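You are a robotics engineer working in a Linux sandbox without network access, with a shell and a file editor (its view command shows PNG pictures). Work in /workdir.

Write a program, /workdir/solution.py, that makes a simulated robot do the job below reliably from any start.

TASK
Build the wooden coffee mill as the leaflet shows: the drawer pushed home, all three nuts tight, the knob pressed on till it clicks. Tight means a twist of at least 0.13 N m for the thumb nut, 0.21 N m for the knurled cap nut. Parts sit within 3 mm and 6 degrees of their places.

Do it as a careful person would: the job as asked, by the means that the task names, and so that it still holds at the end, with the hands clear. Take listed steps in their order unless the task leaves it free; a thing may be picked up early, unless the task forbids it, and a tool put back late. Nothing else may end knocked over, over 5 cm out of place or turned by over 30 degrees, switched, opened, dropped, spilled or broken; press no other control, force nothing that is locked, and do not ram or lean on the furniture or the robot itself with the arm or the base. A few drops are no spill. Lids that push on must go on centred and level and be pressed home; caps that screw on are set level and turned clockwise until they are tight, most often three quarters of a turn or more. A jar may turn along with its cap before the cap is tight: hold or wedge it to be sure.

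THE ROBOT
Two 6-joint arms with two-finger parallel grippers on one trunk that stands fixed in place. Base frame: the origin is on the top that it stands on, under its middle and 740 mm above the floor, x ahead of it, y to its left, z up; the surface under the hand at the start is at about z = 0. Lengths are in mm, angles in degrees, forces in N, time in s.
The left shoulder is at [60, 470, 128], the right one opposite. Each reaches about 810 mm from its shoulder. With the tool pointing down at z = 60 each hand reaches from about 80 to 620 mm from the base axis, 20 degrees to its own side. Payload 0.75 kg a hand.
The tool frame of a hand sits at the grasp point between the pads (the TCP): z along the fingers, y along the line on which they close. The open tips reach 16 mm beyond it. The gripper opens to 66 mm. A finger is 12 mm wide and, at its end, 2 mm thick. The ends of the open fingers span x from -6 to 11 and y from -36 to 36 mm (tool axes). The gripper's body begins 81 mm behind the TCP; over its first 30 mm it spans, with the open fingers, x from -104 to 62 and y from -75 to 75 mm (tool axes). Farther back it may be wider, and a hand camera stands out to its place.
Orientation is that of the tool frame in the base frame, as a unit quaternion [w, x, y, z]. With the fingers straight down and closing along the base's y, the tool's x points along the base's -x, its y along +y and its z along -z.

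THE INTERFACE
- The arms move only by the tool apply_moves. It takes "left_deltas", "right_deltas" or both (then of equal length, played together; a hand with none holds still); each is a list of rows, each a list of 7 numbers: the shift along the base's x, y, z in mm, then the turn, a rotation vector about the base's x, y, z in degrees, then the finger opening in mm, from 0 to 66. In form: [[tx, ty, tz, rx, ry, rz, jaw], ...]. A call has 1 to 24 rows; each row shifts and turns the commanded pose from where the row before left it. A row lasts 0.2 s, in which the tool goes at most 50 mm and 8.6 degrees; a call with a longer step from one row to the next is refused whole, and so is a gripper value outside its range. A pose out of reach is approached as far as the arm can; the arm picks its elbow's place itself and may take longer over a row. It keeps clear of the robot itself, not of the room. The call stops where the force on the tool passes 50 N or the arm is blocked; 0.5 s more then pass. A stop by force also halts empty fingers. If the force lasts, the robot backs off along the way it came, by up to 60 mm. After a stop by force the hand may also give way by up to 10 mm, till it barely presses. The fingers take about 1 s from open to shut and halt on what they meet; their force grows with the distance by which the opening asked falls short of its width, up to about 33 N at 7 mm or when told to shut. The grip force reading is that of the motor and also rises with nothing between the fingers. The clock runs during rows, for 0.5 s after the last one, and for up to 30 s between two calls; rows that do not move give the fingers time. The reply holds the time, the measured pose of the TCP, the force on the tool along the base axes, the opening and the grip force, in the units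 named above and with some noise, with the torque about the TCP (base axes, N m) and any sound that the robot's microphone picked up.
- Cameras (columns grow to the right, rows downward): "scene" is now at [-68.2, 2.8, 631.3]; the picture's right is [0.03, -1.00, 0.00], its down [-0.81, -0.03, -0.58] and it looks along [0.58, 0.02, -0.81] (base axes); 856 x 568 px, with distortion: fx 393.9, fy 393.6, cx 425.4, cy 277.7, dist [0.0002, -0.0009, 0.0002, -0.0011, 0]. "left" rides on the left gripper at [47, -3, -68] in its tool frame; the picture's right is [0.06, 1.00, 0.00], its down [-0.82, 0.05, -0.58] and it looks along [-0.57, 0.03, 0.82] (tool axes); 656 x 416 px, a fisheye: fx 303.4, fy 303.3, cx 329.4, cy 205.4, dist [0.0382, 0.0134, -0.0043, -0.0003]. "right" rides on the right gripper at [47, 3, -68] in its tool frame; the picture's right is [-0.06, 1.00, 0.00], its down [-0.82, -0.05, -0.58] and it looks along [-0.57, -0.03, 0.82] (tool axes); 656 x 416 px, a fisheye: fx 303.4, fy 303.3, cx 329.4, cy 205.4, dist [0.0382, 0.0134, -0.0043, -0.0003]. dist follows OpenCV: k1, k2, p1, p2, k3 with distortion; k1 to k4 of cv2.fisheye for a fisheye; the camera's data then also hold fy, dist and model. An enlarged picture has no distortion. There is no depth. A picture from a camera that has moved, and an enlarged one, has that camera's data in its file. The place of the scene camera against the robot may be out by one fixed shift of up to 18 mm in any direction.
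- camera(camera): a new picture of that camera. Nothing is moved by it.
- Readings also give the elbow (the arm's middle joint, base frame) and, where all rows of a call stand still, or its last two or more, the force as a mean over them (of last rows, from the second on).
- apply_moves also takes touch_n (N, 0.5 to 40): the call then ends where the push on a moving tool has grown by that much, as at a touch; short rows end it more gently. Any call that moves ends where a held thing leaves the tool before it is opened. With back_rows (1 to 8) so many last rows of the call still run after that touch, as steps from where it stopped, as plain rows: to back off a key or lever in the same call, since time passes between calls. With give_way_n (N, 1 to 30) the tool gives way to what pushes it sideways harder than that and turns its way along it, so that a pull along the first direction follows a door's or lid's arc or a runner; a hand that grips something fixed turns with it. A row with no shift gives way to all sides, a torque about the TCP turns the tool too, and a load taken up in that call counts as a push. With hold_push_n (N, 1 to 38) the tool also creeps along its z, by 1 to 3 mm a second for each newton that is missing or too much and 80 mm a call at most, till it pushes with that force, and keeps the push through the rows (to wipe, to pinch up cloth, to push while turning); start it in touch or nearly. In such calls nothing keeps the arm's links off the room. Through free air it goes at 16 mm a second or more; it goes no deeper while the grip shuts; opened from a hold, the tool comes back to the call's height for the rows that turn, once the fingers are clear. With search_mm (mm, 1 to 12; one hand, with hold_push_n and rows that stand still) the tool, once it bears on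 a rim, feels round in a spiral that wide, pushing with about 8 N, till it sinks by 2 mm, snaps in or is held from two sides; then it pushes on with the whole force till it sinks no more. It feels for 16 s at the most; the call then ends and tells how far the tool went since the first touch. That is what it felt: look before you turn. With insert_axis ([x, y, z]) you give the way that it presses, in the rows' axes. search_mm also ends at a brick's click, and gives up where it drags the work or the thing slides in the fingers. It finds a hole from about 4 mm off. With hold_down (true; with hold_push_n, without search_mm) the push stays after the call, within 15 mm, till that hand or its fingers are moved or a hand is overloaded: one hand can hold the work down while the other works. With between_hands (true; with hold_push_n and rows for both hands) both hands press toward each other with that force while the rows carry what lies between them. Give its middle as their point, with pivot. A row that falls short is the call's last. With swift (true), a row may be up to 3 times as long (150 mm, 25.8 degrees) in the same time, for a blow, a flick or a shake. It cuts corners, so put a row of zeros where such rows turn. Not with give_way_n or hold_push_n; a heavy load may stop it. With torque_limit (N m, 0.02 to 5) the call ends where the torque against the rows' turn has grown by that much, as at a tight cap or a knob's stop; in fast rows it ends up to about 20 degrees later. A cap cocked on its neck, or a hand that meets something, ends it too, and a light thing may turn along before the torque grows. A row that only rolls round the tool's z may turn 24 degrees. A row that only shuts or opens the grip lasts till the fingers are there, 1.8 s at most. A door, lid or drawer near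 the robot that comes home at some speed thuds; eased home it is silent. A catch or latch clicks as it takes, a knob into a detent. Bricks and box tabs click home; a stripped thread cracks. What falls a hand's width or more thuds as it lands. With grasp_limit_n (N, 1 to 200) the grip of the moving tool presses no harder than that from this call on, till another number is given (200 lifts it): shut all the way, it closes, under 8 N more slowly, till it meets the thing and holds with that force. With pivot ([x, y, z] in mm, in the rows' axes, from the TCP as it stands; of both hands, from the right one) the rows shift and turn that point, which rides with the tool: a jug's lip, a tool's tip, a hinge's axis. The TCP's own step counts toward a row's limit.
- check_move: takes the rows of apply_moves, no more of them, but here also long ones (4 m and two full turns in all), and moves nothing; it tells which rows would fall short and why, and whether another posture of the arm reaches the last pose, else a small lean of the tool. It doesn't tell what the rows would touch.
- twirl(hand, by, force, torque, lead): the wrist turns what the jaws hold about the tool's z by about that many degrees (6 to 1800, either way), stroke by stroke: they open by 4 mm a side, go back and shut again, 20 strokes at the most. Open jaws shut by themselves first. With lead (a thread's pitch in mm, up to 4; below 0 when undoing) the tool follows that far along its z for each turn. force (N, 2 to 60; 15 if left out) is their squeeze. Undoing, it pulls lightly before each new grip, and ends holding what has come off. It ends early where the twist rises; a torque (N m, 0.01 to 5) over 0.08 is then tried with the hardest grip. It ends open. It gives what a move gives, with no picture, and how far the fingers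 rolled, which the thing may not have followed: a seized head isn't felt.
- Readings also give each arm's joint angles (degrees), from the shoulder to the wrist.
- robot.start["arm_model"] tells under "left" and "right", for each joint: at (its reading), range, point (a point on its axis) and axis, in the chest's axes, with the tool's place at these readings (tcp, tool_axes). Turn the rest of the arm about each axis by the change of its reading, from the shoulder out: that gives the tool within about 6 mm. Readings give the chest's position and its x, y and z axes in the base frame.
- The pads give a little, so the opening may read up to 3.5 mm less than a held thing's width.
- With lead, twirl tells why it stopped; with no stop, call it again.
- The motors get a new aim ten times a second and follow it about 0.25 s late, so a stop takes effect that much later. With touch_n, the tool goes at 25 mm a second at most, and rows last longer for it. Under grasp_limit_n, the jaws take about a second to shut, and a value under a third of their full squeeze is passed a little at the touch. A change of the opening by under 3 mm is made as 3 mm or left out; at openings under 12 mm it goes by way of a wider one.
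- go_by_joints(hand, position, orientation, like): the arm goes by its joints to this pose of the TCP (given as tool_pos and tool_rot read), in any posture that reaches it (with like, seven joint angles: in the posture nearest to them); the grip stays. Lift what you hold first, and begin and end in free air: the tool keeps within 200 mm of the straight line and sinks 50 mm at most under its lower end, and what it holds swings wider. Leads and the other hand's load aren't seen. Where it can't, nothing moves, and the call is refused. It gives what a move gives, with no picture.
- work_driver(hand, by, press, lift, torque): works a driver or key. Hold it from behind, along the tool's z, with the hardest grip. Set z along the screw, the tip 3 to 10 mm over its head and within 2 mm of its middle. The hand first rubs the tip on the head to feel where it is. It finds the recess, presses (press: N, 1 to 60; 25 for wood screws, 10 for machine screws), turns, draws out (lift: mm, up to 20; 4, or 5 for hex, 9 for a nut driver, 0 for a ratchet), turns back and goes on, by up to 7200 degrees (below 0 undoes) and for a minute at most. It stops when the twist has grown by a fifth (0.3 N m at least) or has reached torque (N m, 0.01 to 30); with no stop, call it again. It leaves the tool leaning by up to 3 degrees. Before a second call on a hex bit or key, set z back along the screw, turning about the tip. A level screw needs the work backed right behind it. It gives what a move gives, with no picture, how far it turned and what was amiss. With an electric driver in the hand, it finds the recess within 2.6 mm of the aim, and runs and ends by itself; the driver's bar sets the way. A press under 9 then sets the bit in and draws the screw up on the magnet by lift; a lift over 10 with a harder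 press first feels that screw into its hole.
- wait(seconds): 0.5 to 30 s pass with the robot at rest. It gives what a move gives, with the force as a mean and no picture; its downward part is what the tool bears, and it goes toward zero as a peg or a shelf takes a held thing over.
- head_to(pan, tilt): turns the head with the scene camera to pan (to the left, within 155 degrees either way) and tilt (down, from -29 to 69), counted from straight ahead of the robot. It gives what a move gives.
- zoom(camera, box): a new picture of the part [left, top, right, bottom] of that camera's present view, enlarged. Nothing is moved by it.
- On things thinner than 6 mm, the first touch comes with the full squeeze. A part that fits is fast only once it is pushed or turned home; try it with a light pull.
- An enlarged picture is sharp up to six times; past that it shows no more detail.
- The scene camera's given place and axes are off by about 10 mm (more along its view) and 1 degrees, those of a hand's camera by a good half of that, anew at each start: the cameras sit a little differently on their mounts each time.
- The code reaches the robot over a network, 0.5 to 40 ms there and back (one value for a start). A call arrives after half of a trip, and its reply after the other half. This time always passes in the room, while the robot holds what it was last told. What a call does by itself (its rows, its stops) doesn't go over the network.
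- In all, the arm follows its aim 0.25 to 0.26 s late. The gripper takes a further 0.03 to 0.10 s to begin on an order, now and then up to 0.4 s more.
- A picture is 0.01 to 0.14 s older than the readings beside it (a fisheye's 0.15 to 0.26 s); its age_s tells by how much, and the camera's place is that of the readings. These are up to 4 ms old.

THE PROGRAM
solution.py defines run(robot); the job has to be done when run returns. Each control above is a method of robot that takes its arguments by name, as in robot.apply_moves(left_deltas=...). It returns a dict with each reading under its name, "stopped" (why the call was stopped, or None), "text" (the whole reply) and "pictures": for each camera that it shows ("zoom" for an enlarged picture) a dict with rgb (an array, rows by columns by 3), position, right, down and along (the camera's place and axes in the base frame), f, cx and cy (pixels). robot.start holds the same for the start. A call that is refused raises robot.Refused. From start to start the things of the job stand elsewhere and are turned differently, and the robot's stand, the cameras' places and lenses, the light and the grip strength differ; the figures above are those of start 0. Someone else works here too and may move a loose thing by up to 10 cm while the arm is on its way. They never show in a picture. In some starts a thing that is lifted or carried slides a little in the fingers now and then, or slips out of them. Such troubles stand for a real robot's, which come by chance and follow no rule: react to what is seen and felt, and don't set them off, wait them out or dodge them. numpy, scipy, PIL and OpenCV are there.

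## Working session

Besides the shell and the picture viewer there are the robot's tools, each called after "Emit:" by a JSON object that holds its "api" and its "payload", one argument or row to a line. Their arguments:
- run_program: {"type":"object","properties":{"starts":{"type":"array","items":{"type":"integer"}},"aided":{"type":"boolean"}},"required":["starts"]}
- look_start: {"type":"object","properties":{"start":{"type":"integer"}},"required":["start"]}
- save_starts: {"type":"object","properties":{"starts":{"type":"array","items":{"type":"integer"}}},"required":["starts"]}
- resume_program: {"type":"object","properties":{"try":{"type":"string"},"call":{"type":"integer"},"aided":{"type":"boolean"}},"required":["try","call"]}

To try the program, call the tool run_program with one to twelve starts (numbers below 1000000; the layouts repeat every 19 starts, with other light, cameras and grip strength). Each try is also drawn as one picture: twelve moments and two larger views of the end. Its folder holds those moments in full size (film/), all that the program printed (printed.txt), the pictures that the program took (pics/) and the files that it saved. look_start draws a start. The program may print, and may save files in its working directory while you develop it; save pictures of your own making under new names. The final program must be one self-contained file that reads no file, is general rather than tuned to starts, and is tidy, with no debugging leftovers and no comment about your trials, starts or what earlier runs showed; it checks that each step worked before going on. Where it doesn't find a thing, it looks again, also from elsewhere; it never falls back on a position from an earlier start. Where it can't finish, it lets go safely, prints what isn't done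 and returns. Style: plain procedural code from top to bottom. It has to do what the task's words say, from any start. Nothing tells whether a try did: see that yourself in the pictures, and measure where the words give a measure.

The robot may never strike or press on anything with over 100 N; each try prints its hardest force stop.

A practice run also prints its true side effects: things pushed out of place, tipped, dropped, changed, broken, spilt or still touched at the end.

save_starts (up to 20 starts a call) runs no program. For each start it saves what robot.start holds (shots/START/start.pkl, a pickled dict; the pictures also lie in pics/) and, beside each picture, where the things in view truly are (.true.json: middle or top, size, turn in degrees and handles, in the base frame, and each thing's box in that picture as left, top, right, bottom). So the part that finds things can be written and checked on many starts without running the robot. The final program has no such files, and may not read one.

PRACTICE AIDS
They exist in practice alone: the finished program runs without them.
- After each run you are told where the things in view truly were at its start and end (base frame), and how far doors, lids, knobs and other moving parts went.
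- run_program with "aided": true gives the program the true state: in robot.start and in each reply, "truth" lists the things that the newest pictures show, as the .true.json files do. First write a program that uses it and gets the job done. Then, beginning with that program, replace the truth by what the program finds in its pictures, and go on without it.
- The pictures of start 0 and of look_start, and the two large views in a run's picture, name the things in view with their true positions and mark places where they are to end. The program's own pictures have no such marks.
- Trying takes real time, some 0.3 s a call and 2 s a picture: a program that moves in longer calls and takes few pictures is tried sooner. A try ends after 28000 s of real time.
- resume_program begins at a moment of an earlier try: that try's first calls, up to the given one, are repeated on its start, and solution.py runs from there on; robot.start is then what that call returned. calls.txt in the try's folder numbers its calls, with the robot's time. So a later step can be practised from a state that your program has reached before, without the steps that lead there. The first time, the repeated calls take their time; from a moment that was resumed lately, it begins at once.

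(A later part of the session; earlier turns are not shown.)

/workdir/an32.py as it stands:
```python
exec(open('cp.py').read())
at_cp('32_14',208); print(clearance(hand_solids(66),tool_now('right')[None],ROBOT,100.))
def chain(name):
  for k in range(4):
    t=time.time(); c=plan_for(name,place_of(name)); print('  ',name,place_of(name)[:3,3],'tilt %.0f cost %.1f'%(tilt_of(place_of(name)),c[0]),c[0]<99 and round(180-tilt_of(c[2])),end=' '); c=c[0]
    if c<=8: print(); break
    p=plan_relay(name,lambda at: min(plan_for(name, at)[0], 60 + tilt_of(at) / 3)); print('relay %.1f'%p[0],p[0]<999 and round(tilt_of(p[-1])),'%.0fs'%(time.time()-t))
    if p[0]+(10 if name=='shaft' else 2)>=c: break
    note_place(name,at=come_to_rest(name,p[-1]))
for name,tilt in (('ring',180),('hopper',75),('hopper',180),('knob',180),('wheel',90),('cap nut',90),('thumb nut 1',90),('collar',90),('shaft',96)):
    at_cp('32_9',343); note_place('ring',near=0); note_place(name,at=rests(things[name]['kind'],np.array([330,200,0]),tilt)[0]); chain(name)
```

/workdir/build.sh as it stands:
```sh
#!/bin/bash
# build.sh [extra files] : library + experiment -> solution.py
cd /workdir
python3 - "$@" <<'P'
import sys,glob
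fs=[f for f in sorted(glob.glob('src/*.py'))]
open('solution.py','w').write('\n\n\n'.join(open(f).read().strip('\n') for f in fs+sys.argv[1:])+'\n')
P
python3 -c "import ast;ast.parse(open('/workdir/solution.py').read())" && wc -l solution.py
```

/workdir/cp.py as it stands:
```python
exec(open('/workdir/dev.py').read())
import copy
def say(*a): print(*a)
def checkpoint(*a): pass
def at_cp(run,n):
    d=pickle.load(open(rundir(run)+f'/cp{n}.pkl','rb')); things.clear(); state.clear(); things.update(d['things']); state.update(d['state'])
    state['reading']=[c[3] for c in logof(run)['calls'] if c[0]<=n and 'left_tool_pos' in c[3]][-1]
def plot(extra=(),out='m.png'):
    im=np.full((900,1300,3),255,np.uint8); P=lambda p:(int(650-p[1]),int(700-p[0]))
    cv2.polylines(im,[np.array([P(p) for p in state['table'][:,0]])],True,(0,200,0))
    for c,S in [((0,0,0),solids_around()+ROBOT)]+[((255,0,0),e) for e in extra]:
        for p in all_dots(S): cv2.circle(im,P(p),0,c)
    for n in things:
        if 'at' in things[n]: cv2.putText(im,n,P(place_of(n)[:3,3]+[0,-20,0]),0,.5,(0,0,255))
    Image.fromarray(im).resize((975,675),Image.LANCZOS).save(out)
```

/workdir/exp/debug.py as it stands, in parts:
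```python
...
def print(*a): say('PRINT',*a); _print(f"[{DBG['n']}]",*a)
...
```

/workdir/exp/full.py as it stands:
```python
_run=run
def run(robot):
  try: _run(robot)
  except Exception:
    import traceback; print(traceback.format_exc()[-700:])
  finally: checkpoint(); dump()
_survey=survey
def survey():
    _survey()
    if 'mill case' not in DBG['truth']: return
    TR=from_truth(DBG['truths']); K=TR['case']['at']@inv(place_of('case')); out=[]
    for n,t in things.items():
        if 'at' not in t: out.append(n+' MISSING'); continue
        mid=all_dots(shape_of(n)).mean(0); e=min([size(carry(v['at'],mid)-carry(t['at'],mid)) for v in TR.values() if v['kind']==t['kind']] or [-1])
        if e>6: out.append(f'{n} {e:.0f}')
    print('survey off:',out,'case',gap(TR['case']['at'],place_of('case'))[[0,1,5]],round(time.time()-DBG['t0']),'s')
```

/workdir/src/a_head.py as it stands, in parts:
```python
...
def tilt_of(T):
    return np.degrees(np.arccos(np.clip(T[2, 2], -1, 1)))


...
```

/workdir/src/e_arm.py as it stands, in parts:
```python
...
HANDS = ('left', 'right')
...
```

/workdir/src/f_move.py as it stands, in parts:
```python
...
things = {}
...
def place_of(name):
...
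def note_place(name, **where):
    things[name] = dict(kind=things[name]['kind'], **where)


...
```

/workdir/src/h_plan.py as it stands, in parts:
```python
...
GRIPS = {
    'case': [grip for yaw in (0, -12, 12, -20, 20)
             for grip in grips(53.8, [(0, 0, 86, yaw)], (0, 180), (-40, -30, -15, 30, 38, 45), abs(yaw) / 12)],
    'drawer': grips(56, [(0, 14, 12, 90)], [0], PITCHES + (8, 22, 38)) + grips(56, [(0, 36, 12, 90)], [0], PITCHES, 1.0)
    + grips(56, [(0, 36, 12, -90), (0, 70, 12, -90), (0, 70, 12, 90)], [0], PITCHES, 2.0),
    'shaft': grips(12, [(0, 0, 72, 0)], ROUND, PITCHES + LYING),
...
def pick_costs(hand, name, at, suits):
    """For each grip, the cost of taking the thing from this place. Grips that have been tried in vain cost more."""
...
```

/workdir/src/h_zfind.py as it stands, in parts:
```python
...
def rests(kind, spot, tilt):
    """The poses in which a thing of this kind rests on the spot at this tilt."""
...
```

```bash
cd /workdir && cat > t.py <<'E'
exec(open('an32.py').read().split('for name,tilt')[0])
at_cp('32_9',343); print({n:place_of(n)[:2,3].round() for n in things})
for name,tilt in (('ring',180),('shaft',96),('shaft',96),('shaft',96)):
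    at_cp('32_9',343); note_place('ring',near=0); R=rests(things[name]['kind'],np.array([300,100,0]),tilt); note_place(name,at=R[np.random.randint(len(R))]); 
    for h in HANDS:
        c=pick_costs(h,name,place_of(name),lambda g:True); print(h,sorted({(round(180-tilt_of(GRIPS[name][i][0])),round(c[i])) for i in np.flatnonzero(np.isfinite(c))}))
    chain(name)
E
python3 t.py | sed 's/array//g' | cut -c1-600
```

```text
[-9.92]
{'case': ([149., -29.]), 'leaflet': ([532.,  44.]), 'drawer': ([205., -30.]), 'hopper': ([348., 317.]), 'bridge': ([252., 229.]), 'crank': ([ 30., 225.]), 'wheel': ([ 452., -213.]), 'collar': ([142., 108.]), 'thumb nut 1': ([285., 522.]), 'thumb nut 2': ([ 69., 134.]), 'knob': ([ 346., -150.]), 'ring': ([345., 452.]), 'shaft': ([149., -29.]), 'block': ([391., 192.]), 'cap nut': ([ 293., -213.])}
left [(140, 3), (140, 4), (140, 6), (140, 8), (150, 1), (150, 2), (150, 3), (150, 4), (150, 5), (175, 0), (175, 1), (175, 2)]
right [(140, 3), (140, 4), (140, 5), (150, 1), (150, 2), (150, 3)]
   ring [300.  100.   18.9] tilt 180 cost inf False relay 16.0 102 7s
   ring [339.13 -47.45  26.69] tilt 90 cost 8.2 75 relay 11.2 90 6s
left [(90, 0), (90, 1), (105, 0), (105, 1), (120, 2), (120, 3)]
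right [(90, 3), (90, 4)]
   shaft [300.75 154.61  15.62] tilt 96 cost 13.9 90 relay 9.4 96 3s
left [(75, 2), (75, 5), (90, 0), (105, 0), (105, 1), (120, 2), (120, 4)]
right [(75, 4), (75, 7)]
   shaft [354.61 101.26  15.62] tilt 96 cost 9.7 75 relay 9.5 96 4s
left [(75, 3), (90, 0), (105, 1), (120, 3)]
right [(120, 3)]
   shaft [267.26  59.56  15.62] tilt 96 cost 13.0 90 relay 9.7 96 3s
```

```bash
cd /workdir && rm -rf runs/03[0-2]_*/pics && ./build.sh exp/debug.py exp/full.py
```

```text
2569 solution.py
```

Emit:
{"api": "run_program", "payload": {
  "starts": [1,4,5,6,9,10,11,14,15,16,17,18],
  "aided": true
}}

```text
start 1: the program ran to its end; ended at 1578 s after 999 calls; force stops 0; side effects: none; picture: runs/034_start1/film.png
truly, at the start (base frame, mm): mill case middle [301.0, -37.0, 73.0], turned -100.0 degrees; burr shaft middle [83.0, 108.0, 50.0], turned -167.0 degrees; ring burr middle [338.0, 248.0, 4.0], turned 170.0 degrees; mill hopper middle [478.0, 229.0, 20.0], turned -78.0 degrees; bearing bridge middle [165.0, -2.0, 0.0], turned 139.0 degrees; nylon collar middle [317.0, 94.0, 1.0], turned -74.0 degrees; notched wheel middle [156.0, -95.0, -1.0], turned 166.0 degrees; mill crank middle [259.0, -141.0, 7.0], turned -177.0 degrees; mill drawer middle [349.0, -273.0, 15.0], turned 1.0 degrees; thumb nut middle [574.0, 317.0, 1.0], turned -109.0 degrees; thumb nut middle [140.0, 198.0, 1.0], turned -82.0 degrees; knurled cap nut middle [134.0, -271.0, 4.0], turned 64.0 degrees; crank knob middle [212.0, -409.0, 9.0], turned 32.0 degrees; leaflet middle [544.0, -204.0, 127.0], turned -95.0 degrees; shaft block middle [423.0, 77.0, 3.0], turned -100.0 degrees
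truly, at the end (base frame, mm): mill case middle [194.0, -27.0, 73.0], turned -56.0 degrees; burr shaft middle [194.0, -27.0, 131.0], turned 175.0 degrees; ring burr middle [194.0, -26.0, 92.0], turned 125.0 degrees; mill hopper middle [194.0, -27.0, 100.0], turned 89.0 degrees; bearing bridge middle [194.0, -27.0, 135.0], turned 124.0 degrees; nylon collar middle [194.0, -27.0, 147.0], turned -109.0 degrees; notched wheel middle [194.0, -27.0, 158.0], turned 169.0 degrees; mill crank middle [234.0, -24.0, 176.0], turned 4.0 degrees; mill drawer middle [174.0, -40.0, 27.0], turned -55.0 degrees; thumb nut middle [166.0, 15.0, 147.0], turned -49.0 degrees; thumb nut middle [222.0, -68.0, 147.0], turned -32.0 degrees; knurled cap nut middle [194.0, -27.0, 186.0], turned -161.0 degrees; crank knob middle [274.0, -22.0, 191.0], turned 2.0 degrees; leaflet middle [544.0, -204.0, 127.0], turned -95.0 degrees
[68] survey off: ['leaflet 8'] case [ 0.21  0.21 -0.23] 301 s
[184] Trying again, as the drawer is not home.
[209] Trying again, as the drawer is not home.
[230] Trying again, as the drawer is not home.
[999] real time 2772 {'apply_moves': (665, 1863), 'zoom': (177, 214), 'go_by_joints': (50, 93), 'camera': (103, 112), 'head_to': (4, 5)} began 11:51:20

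start 4: the program ran to its end; ended at 1347 s after 855 calls; force stops 0; side effects: none; picture: runs/034_start4/film.png
truly, at the start (base frame, mm): mill case middle [283.0, 98.0, 70.0], turned -109.0 degrees; burr shaft middle [378.0, -143.0, 48.0], turned 95.0 degrees; ring burr middle [350.0, 287.0, 2.0], turned -151.0 degrees; mill hopper middle [502.0, 252.0, 17.0], turned 163.0 degrees; bearing bridge middle [88.0, 93.0, -3.0], turned -30.0 degrees; nylon collar middle [143.0, -343.0, -1.0], turned -37.0 degrees; notched wheel middle [94.0, -219.0, -3.0], turned -13.0 degrees; mill crank middle [316.0, -104.0, 5.0], turned 66.0 degrees; mill drawer middle [459.0, -283.0, 12.0], turned 57.0 degrees; thumb nut middle [512.0, 99.0, -1.0], turned -123.0 degrees; thumb nut middle [267.0, 303.0, -1.0], turned 131.0 degrees; knurled cap nut middle [330.0, -296.0, 2.0], turned -113.0 degrees; crank knob middle [156.0, -136.0, 6.0], turned 92.0 degrees; shaft block middle [443.0, 166.0, 0.0], turned -97.0 degrees; leaflet middle [657.0, 39.0, 125.0], turned -97.0 degrees
truly, at the end (base frame, mm): mill case middle [211.0, -44.0, 70.0], turned -65.0 degrees; burr shaft middle [210.0, -45.0, 128.0], turned 108.0 degrees; ring burr middle [211.0, -44.0, 90.0], turned 116.0 degrees; mill hopper middle [211.0, -45.0, 97.0], turned 109.0 degrees; bearing bridge middle [210.0, -45.0, 133.0], turned -65.0 degrees; nylon collar middle [210.0, -45.0, 144.0], turned -22.0 degrees; notched wheel middle [210.0, -45.0, 155.0], turned -65.0 degrees; mill crank middle [250.0, -47.0, 173.0], turned -3.0 degrees; mill drawer middle [189.0, -55.0, 24.0], turned -65.0 degrees; thumb nut middle [232.0, -90.0, 144.0], turned -134.0 degrees; thumb nut middle [190.0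, 1.0, 144.0], turned -149.0 degrees; knurled cap nut middle [210.0, -45.0, 183.0], turned 76.0 degrees; crank knob middle [290.0, -49.0, 189.0], turned -167.0 degrees; shaft block middle [443.0, 166.0, 0.0], turned -97.0 degrees
[73] survey off: ['drawer 7'] case [ 2.55 -1.08  0.25] 325 s
[855] real time 2614 {'zoom': (161, 190), 'go_by_joints': (40, 84), 'camera': (91, 98), 'head_to': (4, 5), 'apply_moves': (559, 1777)} began 11:51:36

start 5: the program ran to its end; ended at 4088 s after 2329 calls; force stops 0; side effects: none; picture: runs/034_start5/film.png
truly, at the start (base frame, mm): mill case middle [253.0, 22.0, 72.0], turned -92.0 degrees; burr shaft middle [385.0, -27.0, 50.0], turned -30.0 degrees; ring burr middle [180.0, 262.0, 4.0], turned -159.0 degrees; mill hopper middle [310.0, 262.0, 19.0], turned -118.0 degrees; bearing bridge middle [362.0, 335.0, -1.0], turned -12.0 degrees; nylon collar middle [107.0, -90.0, 1.0], turned 6.0 degrees; notched wheel middle [307.0, -210.0, -1.0], turned -23.0 degrees; mill crank middle [132.0, -171.0, 7.0], turned 124.0 degrees; mill drawer middle [210.0, -282.0, 14.0], turned 174.0 degrees; thumb nut middle [149.0, 347.0, 1.0], turned -84.0 degrees; thumb nut middle [349.0, 125.0, 1.0], turned 92.0 degrees; knurled cap nut middle [389.0, -350.0, 4.0], turned -66.0 degrees; crank knob middle [327.0, -313.0, 8.0], turned 160.0 degrees; shaft block middle [401.0, 99.0, 21.0], turned -101.0 degrees; leaflet middle [581.0, -139.0, 127.0], turned -106.0 degrees
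truly, at the end (base frame, mm): mill case middle [186.0, 44.0, 72.0], turned 5.0 degrees; mill hopper middle [186.0, 44.0, 99.0], turned -71.0 degrees; bearing bridge middle [186.0, 45.0, 135.0], turned 5.0 degrees; mill crank middle [203.0, 82.0, 173.0], turned 65.0 degrees; thumb nut middle [236.0, 49.0, 146.0], turned 29.0 degrees; thumb nut middle [136.0, 39.0, 146.0], turned 168.0 degrees; knurled cap nut middle [426.0, -303.0, 8.0], turned 71.0 degrees; crank knob middle [327.0, -313.0, 8.0], turned 160.0 degrees; shaft block middle [401.0, 99.0, 21.0], turned -101.0 degrees; leaflet middle [581.0, -139.0, 127.0], turned -106.0 degrees
[74] survey off: ['leaflet 7'] case [-2.79  0.63 -0.13] 285 s
[722] Trying again, as the cap nut is not on its thread.
[952] Trying again, as the cap nut is nowhere to be seen.
[1171] Trying again, as the cap nut is nowhere to be seen.
[1409] Trying again, as the cap nut is nowhere to be seen.
[1646] Trying again, as the cap nut is nowhere to be seen.
[1875] Trying again, as the cap nut is nowhere to be seen.
[2096] Trying again, as the cap nut is nowhere to be seen.
[2328] Stopped: the cap nut is nowhere to be seen. Not done: cap nut, knob
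[2329] real time 5981 {'camera': (396, 387), 'go_by_joints': (32, 67), 'head_to': (39, 61), 'zoom': (925, 1243), 'apply_moves': (937, 2527)} began 11:51:01

start 6: the program ran to its end; ended at 1614 s after 1013 calls; force stops 0; side effects: none; picture: runs/034_start6/film.png
truly, at the start (base frame, mm): mill case middle [310.0, 79.0, 74.0], turned -99.0 degrees; burr shaft middle [451.0, 13.0, 52.0], turned -21.0 degrees; ring burr middle [465.0, 257.0, 6.0], turned 146.0 degrees; mill hopper middle [439.0, 436.0, 21.0], turned -38.0 degrees; bearing bridge middle [209.0, 417.0, 1.0], turned -120.0 degrees; nylon collar middle [142.0, 247.0, 3.0], turned 34.0 degrees; notched wheel middle [409.0, -205.0, 1.0], turned -142.0 degrees; mill crank middle [118.0, -15.0, 9.0], turned 60.0 degrees; mill drawer middle [178.0, -325.0, 16.0], turned -65.0 degrees; thumb nut middle [226.0, 178.0, 3.0], turned 0.0 degrees; thumb nut middle [273.0, 261.0, 3.0], turned 9.0 degrees; knurled cap nut middle [394.0, -39.0, 6.0], turned 120.0 degrees; crank knob middle [319.0, -74.0, 10.0], turned 148.0 degrees; leaflet middle [607.0, 56.0, 129.0], turned -103.0 degrees; shaft block middle [401.0, 189.0, 4.0], turned -104.0 degrees
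truly, at the end (base frame, mm): mill case middle [305.0, 99.0, 74.0], turned -32.0 degrees; burr shaft middle [305.0, 99.0, 132.0], turned -32.0 degrees; ring burr middle [305.0, 99.0, 94.0], turned 148.0 degrees; mill hopper middle [305.0, 99.0, 101.0], turned 3.0 degrees; bearing bridge middle [305.0, 99.0, 137.0], turned -32.0 degrees; nylon collar middle [305.0, 99.0, 148.0], turned 57.0 degrees; notched wheel middle [305.0, 99.0, 159.0], turned -129.0 degrees; mill crank middle [339.0, 119.0, 177.0], turned 30.0 degrees; mill drawer middle [293.0, 78.0, 28.0], turned -32.0 degrees; thumb nut middle [348.0, 73.0, 148.0], turned -84.0 degrees; thumb nut middle [263.0, 125.0, 148.0], turned 111.0 degrees; knurled cap nut middle [305.0, 99.0, 187.0], turned -29.0 degrees; crank knob middle [375.0, 139.0, 193.0], turned -2.0 degrees; shaft block middle [401.0, 189.0, 4.0], turned -104.0 degrees
[85] survey off: ['case 7', 'leaflet 14', 'drawer 9', 'hopper 7', 'crank 7', 'wheel 8', 'collar 7', 'thumb nut 2 6', 'knob 8', 'shaft 8', 'block 7', 'cap nut 6'] case [-6.67 -1.59 -0.6 ] 389 s
[320] Trying again, as the fingers do not get round the bridge.
[336] Trying again, as the fingers do not get round the bridge.
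[351] Trying again, as the fingers do not get round the bridge.
[364] Trying again, as the fingers do not get round the bridge.
[739] Trying again, as the fingers do not get round the crank.
[1013] real time 2916 {'zoom': (191, 233), 'go_by_joints': (63, 105), 'camera': (98, 107), 'head_to': (4, 5), 'apply_moves': (657, 1932)} began 11:51:38

start 9: the program ran to its end; ended at 1575 s after 975 calls; force stops 0; side effects: none; picture: runs/034_start9/film.png
truly, at the start (base frame, mm): mill case middle [392.0, 51.0, 76.0], turned 171.0 degrees; burr shaft middle [208.0, 332.0, 53.0], turned -87.0 degrees; ring burr middle [314.0, 450.0, 7.0], turned -11.0 degrees; mill hopper middle [353.0, 314.0, 23.0], turned 166.0 degrees; bearing bridge middle [257.0, 227.0, 3.0], turned 170.0 degrees; nylon collar middle [146.0, 106.0, 4.0], turned 67.0 degrees; notched wheel middle [452.0, -217.0, 2.0], turned 36.0 degrees; mill crank middle [229.0, 81.0, 10.0], turned -35.0 degrees; mill drawer middle [71.0, -265.0, 18.0], turned 170.0 degrees; thumb nut middle [291.0, 518.0, 4.0], turned 13.0 degrees; thumb nut middle [73.0, 132.0, 4.0], turned 102.0 degrees; knurled cap nut middle [292.0, -216.0, 7.0], turned 141.0 degrees; crank knob middle [339.0, -67.0, 12.0], turned -97.0 degrees; shaft block middle [387.0, 188.0, 25.0], turned -89.0 degrees; leaflet middle [607.0, 37.0, 130.0], turned -90.0 degrees
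truly, at the end (base frame, mm): mill case middle [165.0, -30.0, 76.0], turned 82.0 degrees; burr shaft middle [164.0, -30.0, 134.0], turned -166.0 degrees; ring burr middle [165.0, -30.0, 95.0], turned -97.0 degrees; mill hopper middle [164.0, -30.0, 103.0], turned -139.0 degrees; bearing bridge middle [165.0, -30.0, 139.0], turned 83.0 degrees; nylon collar middle [164.0, -30.0, 150.0], turned 132.0 degrees; notched wheel middle [164.0, -30.0, 161.0], turned 139.0 degrees; mill crank middle [132.0, -5.0, 179.0], turned 143.0 degrees; thumb nut middle [158.0, -79.0, 150.0], turned 47.0 degrees; thumb nut middle [171.0, 20.0, 150.0], turned -119.0 degrees; knurled cap nut middle [164.0, -29.0, 189.0], turned -58.0 degrees; crank knob middle [100.0, 19.0, 194.0], turned 157.0 degrees; shaft block middle [387.0, 188.0, 25.0], turned -89.0 degrees
[80] survey off: ['leaflet 8', 'hopper 6', 'thumb nut 1 7', 'ring 6'] case [-2.69  3.91  0.19] 352 s
[95] Trying again, as the crank slipped from the fingers.
[153] Trying again, as the drawer is not where it was.
[237] Trying again, as the shaft does not sit in the fingers as it should.
[975] real time 2931 {'zoom': (183, 214), 'go_by_joints': (43, 89), 'apply_moves': (642, 2009), 'head_to': (6, 6), 'camera': (101, 108)} began 11:51:38

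start 10: the program ran to its end; ended at 1546 s after 945 calls; force stops 0; side effects: none; picture: runs/034_start10/film.png
truly, at the start (base frame, mm): mill case middle [193.0, -47.0, 76.0], turned 76.0 degrees; burr shaft middle [232.0, 91.0, 54.0], turned 86.0 degrees; ring burr middle [426.0, -20.0, 7.0], turned -87.0 degrees; mill hopper middle [380.0, 266.0, 23.0], turned 154.0 degrees; bearing bridge middle [102.0, 219.0, 3.0], turned 105.0 degrees; nylon collar middle [344.0, -29.0, 4.0], turned -71.0 degrees; notched wheel middle [300.0, 104.0, 2.0], turned 150.0 degrees; mill crank middle [322.0, -252.0, 10.0], turned -165.0 degrees; mill drawer middle [171.0, -256.0, 18.0], turned -106.0 degrees; thumb nut middle [353.0, 23.0, 4.0], turned -173.0 degrees; thumb nut middle [215.0, 183.0, 4.0], turned -17.0 degrees; knurled cap nut middle [511.0, -290.0, 7.0], turned 146.0 degrees; crank knob middle [285.0, -335.0, 12.0], turned -141.0 degrees; shaft block middle [392.0, 105.0, 25.0], turned -88.0 degrees; leaflet middle [583.0, -27.0, 130.0], turned -84.0 degrees
truly, at the end (base frame, mm): mill case middle [166.0, -31.0, 76.0], turned 62.0 degrees; burr shaft middle [166.0, -31.0, 134.0], turned 57.0 degrees; ring burr middle [166.0, -31.0, 95.0], turned -119.0 degrees; mill hopper middle [166.0, -31.0, 103.0], turned -3.0 degrees; bearing bridge middle [166.0, -31.0, 139.0], turned 62.0 degrees; nylon collar middle [166.0, -31.0, 150.0], turned -54.0 degrees; notched wheel middle [166.0, -31.0, 161.0], turned 128.0 degrees; mill crank middle [145.0, 3.0, 179.0], turned 122.0 degrees; thumb nut middle [142.0, -75.0, 150.0], turned -9.0 degrees; thumb nut middle [190.0, 13.0, 150.0], turned 98.0 degrees; knurled cap nut middle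 [166.0, -31.0, 189.0], turned 51.0 degrees; crank knob middle [124.0, 37.0, 195.0], turned 89.0 degrees; shaft block middle [392.0, 105.0, 25.0], turned -88.0 degrees
[79] survey off: ['leaflet 7'] case [ 3.06 -1.7  -0.38] 367 s
[674] Trying again, as the fingers did not shut on the cap nut.
[945] real time 2745 {'apply_moves': (604, 1794), 'zoom': (188, 228), 'go_by_joints': (44, 97), 'head_to': (5, 6), 'camera': (104, 114)} began 11:51:32

start 11: the program ran to its end; ended at 1499 s after 978 calls; force stops 0; side effects: none; picture: runs/034_start11/film.png
truly, at the start (base frame, mm): mill case middle [219.0, 46.0, 71.0], turned -120.0 degrees; burr shaft middle [262.0, -89.0, 57.0], turned 121.0 degrees; ring burr middle [527.0, 184.0, 2.0], turned 119.0 degrees; mill hopper middle [525.0, 317.0, 18.0], turned 161.0 degrees; bearing bridge middle [373.0, 200.0, -2.0], turned -41.0 degrees; nylon collar middle [226.0, -196.0, -1.0], turned 76.0 degrees; notched wheel middle [266.0, -99.0, -3.0], turned 58.0 degrees; mill crank middle [260.0, -310.0, 5.0], turned 92.0 degrees; mill drawer middle [34.0, -131.0, 13.0], turned -123.0 degrees; thumb nut middle [228.0, 416.0, -1.0], turned -21.0 degrees; thumb nut middle [432.0, 36.0, -1.0], turned -2.0 degrees; knurled cap nut middle [159.0, -109.0, 2.0], turned -169.0 degrees; crank knob middle [122.0, 114.0, 7.0], turned -75.0 degrees; shaft block middle [373.0, 112.0, 20.0], turned -120.0 degrees
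truly, at the end (base frame, mm): mill case middle [181.0, 41.0, 71.0], turned -139.0 degrees; burr shaft middle [181.0, 40.0, 129.0], turned 93.0 degrees; ring burr middle [181.0, 41.0, 90.0], turned -142.0 degrees; mill hopper middle [181.0, 41.0, 98.0], turned 105.0 degrees; bearing bridge middle [181.0, 41.0, 134.0], turned -140.0 degrees; nylon collar middle [181.0, 41.0, 145.0], turned 103.0 degrees; notched wheel middle [181.0, 41.0, 156.0], turned 39.0 degrees; mill crank middle [189.0, 2.0, 174.0], turned -78.0 degrees; mill drawer middle [165.0, 59.0, 25.0], turned -140.0 degrees; thumb nut middle [143.0, 8.0, 145.0], turned 9.0 degrees; thumb nut middle [219.0, 73.0, 145.0], turned 154.0 degrees; knurled cap nut middle [181.0, 40.0, 184.0], turned -45.0 degrees; crank knob middle [197.0, -38.0, 190.0], turned 140.0 degrees; shaft block middle [373.0, 112.0, 20.0], turned -120.0 degrees; leaflet middle [508.0, -117.0, 125.0], turned -121.0 degrees
[91] survey off: ['leaflet 12', 'hopper 7', 'ring 7', 'shaft 10'] case [-0.07  2.68  0.39] 366 s
[978] real time 2804 {'head_to': (5, 7), 'zoom': (174, 201), 'go_by_joints': (48, 96), 'camera': (102, 107), 'apply_moves': (649, 1910)} began 11:51:01

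start 14: the program ran to its end; ended at 1480 s after 912 calls; force stops 0; side effects: none; picture: runs/034_start14/film.png
truly, at the start (base frame, mm): mill case middle [214.0, 66.0, 72.0], turned -75.0 degrees; burr shaft middle [98.0, -50.0, 49.0], turned 147.0 degrees; ring burr middle [118.0, 252.0, 3.0], turned -175.0 degrees; mill hopper middle [257.0, 430.0, 19.0], turned 29.0 degrees; bearing bridge middle [3.0, 295.0, -1.0], turned -108.0 degrees; nylon collar middle [194.0, -265.0, 0.0], turned -140.0 degrees; notched wheel middle [225.0, -68.0, -2.0], turned 125.0 degrees; mill crank middle [308.0, -78.0, 6.0], turned 123.0 degrees; mill drawer middle [70.0, -158.0, 14.0], turned -102.0 degrees; thumb nut middle [163.0, 184.0, 0.0], turned -161.0 degrees; thumb nut middle [210.0, 268.0, 0.0], turned 146.0 degrees; knurled cap nut middle [344.0, -230.0, 3.0], turned 150.0 degrees; crank knob middle [102.0, 168.0, 8.0], turned 176.0 degrees; shaft block middle [285.0, 201.0, 2.0], turned -79.0 degrees; leaflet middle [522.0, 135.0, 126.0], turned -73.0 degrees
truly, at the end (base frame, mm): mill case middle [233.0, 62.0, 72.0], turned -8.0 degrees; burr shaft middle [233.0, 62.0, 130.0], turned 104.0 degrees; ring burr middle [233.0, 62.0, 91.0], turned 174.0 degrees; mill hopper middle [232.0, 62.0, 99.0], turned 69.0 degrees; bearing bridge middle [232.0, 62.0, 135.0], turned -8.0 degrees; nylon collar middle [232.0, 62.0, 146.0], turned -96.0 degrees; notched wheel middle [232.0, 62.0, 157.0], turned 1.0 degrees; mill crank middle [257.0, 94.0, 175.0], turned 53.0 degrees; mill drawer middle [229.0, 38.0, 26.0], turned -8.0 degrees; thumb nut middle [283.0, 56.0, 146.0], turned 111.0 degrees; thumb nut middle [183.0, 69.0, 146.0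], turned -103.0 degrees; knurled cap nut middle [233.0, 62.0, 185.0], turned -15.0 degrees; crank knob middle [281.0, 126.0, 191.0], turned 179.0 degrees; shaft block middle [285.0, 201.0, 2.0], turned -79.0 degrees; leaflet middle [522.0, 135.0, 126.0], turned -73.0 degrees
[70] survey off: ['leaflet 15', 'drawer 7', 'hopper 7', 'crank 7', 'wheel 7', 'collar 8', 'thumb nut 1 7', 'thumb nut 2 7', 'shaft 7', 'block 7'] case [-5.3  -2.53 -0.58] 304 s
[605] Trying again, as the wheel is not where it was.
[912] real time 2680 {'go_by_joints': (43, 90), 'zoom': (168, 201), 'apply_moves': (600, 1778), 'camera': (96, 107), 'head_to': (5, 6)} began 11:51:21

start 15: the program ran to its end; ended at 1694 s after 1065 calls; force stops 0; side effects: none; picture: runs/034_start15/film.png
truly, at the start (base frame, mm): mill case middle [234.0, -46.0, 78.0], turned -93.0 degrees; burr shaft middle [302.0, -158.0, 55.0], turned 27.0 degrees; ring burr middle [77.0, -91.0, 9.0], turned 90.0 degrees; mill hopper middle [74.0, 251.0, 25.0], turned -30.0 degrees; bearing bridge middle [239.0, 129.0, 5.0], turned 86.0 degrees; nylon collar middle [78.0, -161.0, 6.0], turned -110.0 degrees; notched wheel middle [242.0, -216.0, 4.0], turned 0.0 degrees; mill crank middle [362.0, -224.0, 12.0], turned -108.0 degrees; mill drawer middle [218.0, -424.0, 20.0], turned 36.0 degrees; thumb nut middle [189.0, 84.0, 6.0], turned -65.0 degrees; thumb nut middle [395.0, 368.0, 6.0], turned -85.0 degrees; knurled cap nut middle [396.0, -11.0, 9.0], turned -1.0 degrees; crank knob middle [138.0, -190.0, 14.0], turned -149.0 degrees; shaft block middle [376.0, 87.0, 8.0], turned -91.0 degrees; leaflet middle [560.0, -111.0, 132.0], turned -78.0 degrees
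truly, at the end (base frame, mm): mill case middle [191.0, -43.0, 78.0], turned -63.0 degrees; burr shaft middle [192.0, -43.0, 136.0], turned 46.0 degrees; ring burr middle [191.0, -43.0, 97.0], turned -63.0 degrees; mill hopper middle [192.0, -43.0, 105.0], turned -18.0 degrees; bearing bridge middle [191.0, -43.0, 141.0], turned 117.0 degrees; nylon collar middle [192.0, -44.0, 152.0], turned -118.0 degrees; notched wheel middle [192.0, -44.0, 163.0], turned 1.0 degrees; mill crank middle [232.0, -47.0, 181.0], turned -5.0 degrees; mill drawer middle [170.0, -54.0, 32.0], turned -63.0 degrees; thumb nut middle [214.0, -87.0, 152.0], turned -20.0 degrees; thumb nut middle [169.0, 2.0, 152.0], turned -59.0 degrees; knurled cap nut middle [192.0, -43.0, 191.0], turned 103.0 degrees; crank knob middle [272.0, -51.0, 196.0], turned -7.0 degrees; shaft block middle [376.0, 87.0, 8.0], turned -91.0 degrees
[76] survey off: ['leaflet 7'] case [ 2.4   2.94 -0.45] 352 s
[97] Trying again, as the ring is turned otherwise than it seemed.
[136] Trying again, as the case slipped from the fingers.
[173] Trying again, as the case slipped from the fingers.
[562] Trying again, as the thumb nut 2 does not sit in the fingers as it should.
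[1065] real time 3071 {'zoom': (187, 222), 'go_by_joints': (54, 96), 'head_to': (4, 6), 'camera': (105, 113), 'apply_moves': (715, 2068)} began 11:51:03

start 16: the program ran to its end; ended at 2246 s after 1492 calls; force stops 0; side effects: none; picture: runs/034_start16/film.png
truly, at the start (base frame, mm): mill case middle [355.0, 43.0, 69.0], turned 166.0 degrees; burr shaft middle [202.0, 132.0, 47.0], turned 45.0 degrees; ring burr middle [224.0, 380.0, 1.0], turned 76.0 degrees; mill hopper middle [339.0, 373.0, 16.0], turned 13.0 degrees; bearing bridge middle [123.0, 278.0, -4.0], turned 164.0 degrees; nylon collar middle [312.0, -103.0, -2.0], turned -41.0 degrees; notched wheel middle [317.0, -211.0, -4.0], turned 7.0 degrees; mill crank middle [394.0, -115.0, 4.0], turned 86.0 degrees; mill drawer middle [530.0, -255.0, 11.0], turned -4.0 degrees; thumb nut middle [250.0, 170.0, -2.0], turned 70.0 degrees; thumb nut middle [483.0, 349.0, -2.0], turned -139.0 degrees; knurled cap nut middle [247.0, -59.0, 1.0], turned -133.0 degrees; crank knob middle [249.0, -164.0, 5.0], turned -136.0 degrees; shaft block middle [395.0, 181.0, -1.0], turned -85.0 degrees; leaflet middle [608.0, 91.0, 124.0], turned -73.0 degrees
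truly, at the end (base frame, mm): mill case middle [139.0, 10.0, 69.0], turned 68.0 degrees; burr shaft middle [139.0, 10.0, 128.0], turned -61.0 degrees; ring burr middle [139.0, 10.0, 89.0], turned 69.0 degrees; mill hopper middle [139.0, 10.0, 96.0], turned 71.0 degrees; bearing bridge middle [140.0, 10.0, 132.0], turned 68.0 degrees; nylon collar middle [140.0, 10.0, 144.0], turned -22.0 degrees; notched wheel middle [139.0, 10.0, 155.0], turned 170.0 degrees; mill crank middle [115.0, 42.0, 173.0], turned 128.0 degrees; mill drawer middle [163.0, 1.0, 23.0], turned 69.0 degrees; thumb nut middle [120.0, -36.0, 144.0], turned 118.0 degrees; thumb nut middle [158.0, 56.0, 144.0], turned 95.0 degrees; knurled cap nut middle [139.0, 10.0, 183.0], turned 17.0 degrees; crank knob middle [90.0, 74.0, 188.0], turned 116.0 degrees; shaft block middle [395.0, 181.0, -1.0], turned -85.0 degrees
[77] survey off: ['drawer 11', 'crank 7', 'wheel 9', 'knob 8'] case [4.43 1.97 0.43] 354 s
[250] Trying again, as the fingers do not get round the ring.
[271] Trying again, as the fingers do not get round the ring.
[393] Trying again, as the ring does not go on.
[520] Trying again, as the ring does not go on.
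[650] Trying again, as the ring does not go on.
[776] Trying again, as the ring does not go on.
[1492] real time 3706 {'go_by_joints': (85, 131), 'apply_moves': (1047, 2616), 'zoom': (225, 254), 'head_to': (4, 5), 'camera': (131, 134)} began 11:51:19

start 17: the program ran to its end; ended at 1377 s after 867 calls; force stops 0; side effects: none; picture: runs/034_start17/film.png
truly, at the start (base frame, mm): mill case middle [345.0, -25.0, 76.0], turned 62.0 degrees; burr shaft middle [172.0, 90.0, 54.0], turned 42.0 degrees; ring burr middle [279.0, 339.0, 8.0], turned 73.0 degrees; mill hopper middle [401.0, 260.0, 23.0], turned -106.0 degrees; bearing bridge middle [216.0, 202.0, 3.0], turned -14.0 degrees; nylon collar middle [469.0, -267.0, 5.0], turned -15.0 degrees; notched wheel middle [209.0, -154.0, 3.0], turned 166.0 degrees; mill crank middle [166.0, -30.0, 11.0], turned 94.0 degrees; mill drawer middle [232.0, -324.0, 18.0], turned 54.0 degrees; thumb nut middle [343.0, 168.0, 5.0], turned 81.0 degrees; thumb nut middle [564.0, 324.0, 5.0], turned 154.0 degrees; knurled cap nut middle [447.0, -166.0, 8.0], turned -48.0 degrees; crank knob middle [390.0, -170.0, 12.0], turned 95.0 degrees; shaft block middle [426.0, 153.0, 6.0], turned 90.0 degrees; leaflet middle [632.0, -92.0, 131.0], turned -85.0 degrees
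truly, at the end (base frame, mm): mill case middle [162.0, -45.0, 76.0], turned 90.0 degrees; burr shaft middle [163.0, -45.0, 135.0], turned 21.0 degrees; ring burr middle [162.0, -45.0, 96.0], turned 89.0 degrees; mill hopper middle [163.0, -45.0, 103.0], turned 53.0 degrees; bearing bridge middle [163.0, -45.0, 139.0], turned -90.0 degrees; nylon collar middle [163.0, -45.0, 151.0], turned 35.0 degrees; notched wheel middle [163.0, -45.0, 162.0], turned -136.0 degrees; mill crank middle [128.0, -25.0, 180.0], turned 150.0 degrees; mill drawer middle [186.0, -45.0, 30.0], turned 90.0 degrees; thumb nut middle [163.0, -95.0, 151.0], turned 149.0 degrees; thumb nut middle [162.0, 5.0, 151.0], turned -107.0 degrees; knurled cap nut middle [163.0, -45.0, 190.0], turned 139.0 degrees; crank knob middle [93.0, -5.0, 195.0], turned -90.0 degrees; shaft block middle [426.0, 153.0, 6.0], turned 90.0 degrees
[72] survey off: ['leaflet 7'] case [ 1.96  0.77 -0.12] 340 s
[867] real time 2509 {'apply_moves': (572, 1664), 'camera': (89, 95), 'zoom': (161, 192), 'head_to': (4, 5), 'go_by_joints': (41, 74)} began 11:51:20

start 18: the program ran to its end; ended at 1730 s after 1050 calls; force stops 0; side effects: none; picture: runs/034_start18/film.png
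truly, at the start (base frame, mm): mill case middle [300.0, 10.0, 77.0], turned -99.0 degrees; burr shaft middle [138.0, 285.0, 55.0], turned -136.0 degrees; ring burr middle [169.0, 377.0, 9.0], turned -34.0 degrees; mill hopper middle [281.0, 393.0, 24.0], turned 45.0 degrees; bearing bridge middle [127.0, 70.0, 4.0], turned -105.0 degrees; nylon collar middle [174.0, -123.0, 6.0], turned 81.0 degrees; notched wheel middle [472.0, 60.0, 4.0], turned -127.0 degrees; mill crank middle [456.0, -141.0, 12.0], turned 131.0 degrees; mill drawer middle [212.0, -268.0, 19.0], turned 60.0 degrees; thumb nut middle [470.0, 153.0, 6.0], turned -166.0 degrees; thumb nut middle [354.0, 503.0, 6.0], turned 130.0 degrees; knurled cap nut middle [314.0, -209.0, 9.0], turned -176.0 degrees; crank knob middle [363.0, -302.0, 13.0], turned 160.0 degrees; shaft block middle [410.0, 241.0, 26.0], turned -82.0 degrees; leaflet middle [622.0, 235.0, 132.0], turned -92.0 degrees
truly, at the end (base frame, mm): mill case middle [277.0, 123.0, 77.0], turned -25.0 degrees; burr shaft middle [277.0, 123.0, 136.0], turned -153.0 degrees; ring burr middle [277.0, 123.0, 97.0], turned -24.0 degrees; mill hopper middle [277.0, 122.0, 104.0], turned 82.0 degrees; bearing bridge middle [277.0, 123.0, 140.0], turned -26.0 degrees; nylon collar middle [277.0, 123.0, 152.0], turned 77.0 degrees; notched wheel middle [277.0, 123.0, 163.0], turned -135.0 degrees; mill crank middle [310.0, 145.0, 181.0], turned 35.0 degrees; thumb nut middle [322.0, 102.0, 152.0], turned -90.0 degrees; thumb nut middle [232.0, 144.0, 152.0], turned 167.0 degrees; knurled cap nut middle [277.0, 123.0, 191.0], turned 12.0 degrees; crank knob middle [343.0, 169.0, 196.0], turned -13.0 degrees; shaft block middle [410.0,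 241.0, 26.0], turned -82.0 degrees; leaflet middle [622.0, 235.0, 132.0], turned -92.0 degrees
[219] survey off: ['case 7', 'drawer 8', 'hopper 7', 'bridge 6', 'crank 8', 'wheel 8', 'thumb nut 1 8', 'thumb nut 2 9', 'knob 6', 'ring 8', 'shaft 7', 'cap nut 7'] case [ 6.18 -2.43 -0.33] 993 s
[1050] real time 3336 {'go_by_joints': (41, 86), 'head_to': (16, 34), 'apply_moves': (627, 1986), 'camera': (123, 134), 'zoom': (243, 343)} began 11:51:02
```

```bash
cd /workdir && wc -l src/* && ls runs | tail -30 && df -h . | tail -1
```

```text
    82 src/a_head.py
   183 src/b_shapes.py
    98 src/c_parts.py
   140 src/d_fit.py
   175 src/e_arm.py
   186 src/f_move.py
   183 src/g_look.py
   131 src/h_plan.py
   121 src/h_spots.py
   261 src/h_zfind.py
   119 src/i_pick.py
   329 src/j_seat.py
   274 src/k_nuts.py
   153 src/l_place.py
  2435 total
030_start8
031_start0
031_start14
031_start2
031_start4
032_start1
032_start11
032_start12
032_start13
032_start14
032_start3
032_start4
032_start5
032_start6
032_start7
032_start8
032_start9
033_start14
034_start1
034_start10
034_start11
034_start14
034_start15
034_start16
034_start17
034_start18
034_start4
034_start5
034_start6
034_start9
/dev/vda        252G   24G   58G  30% /
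```

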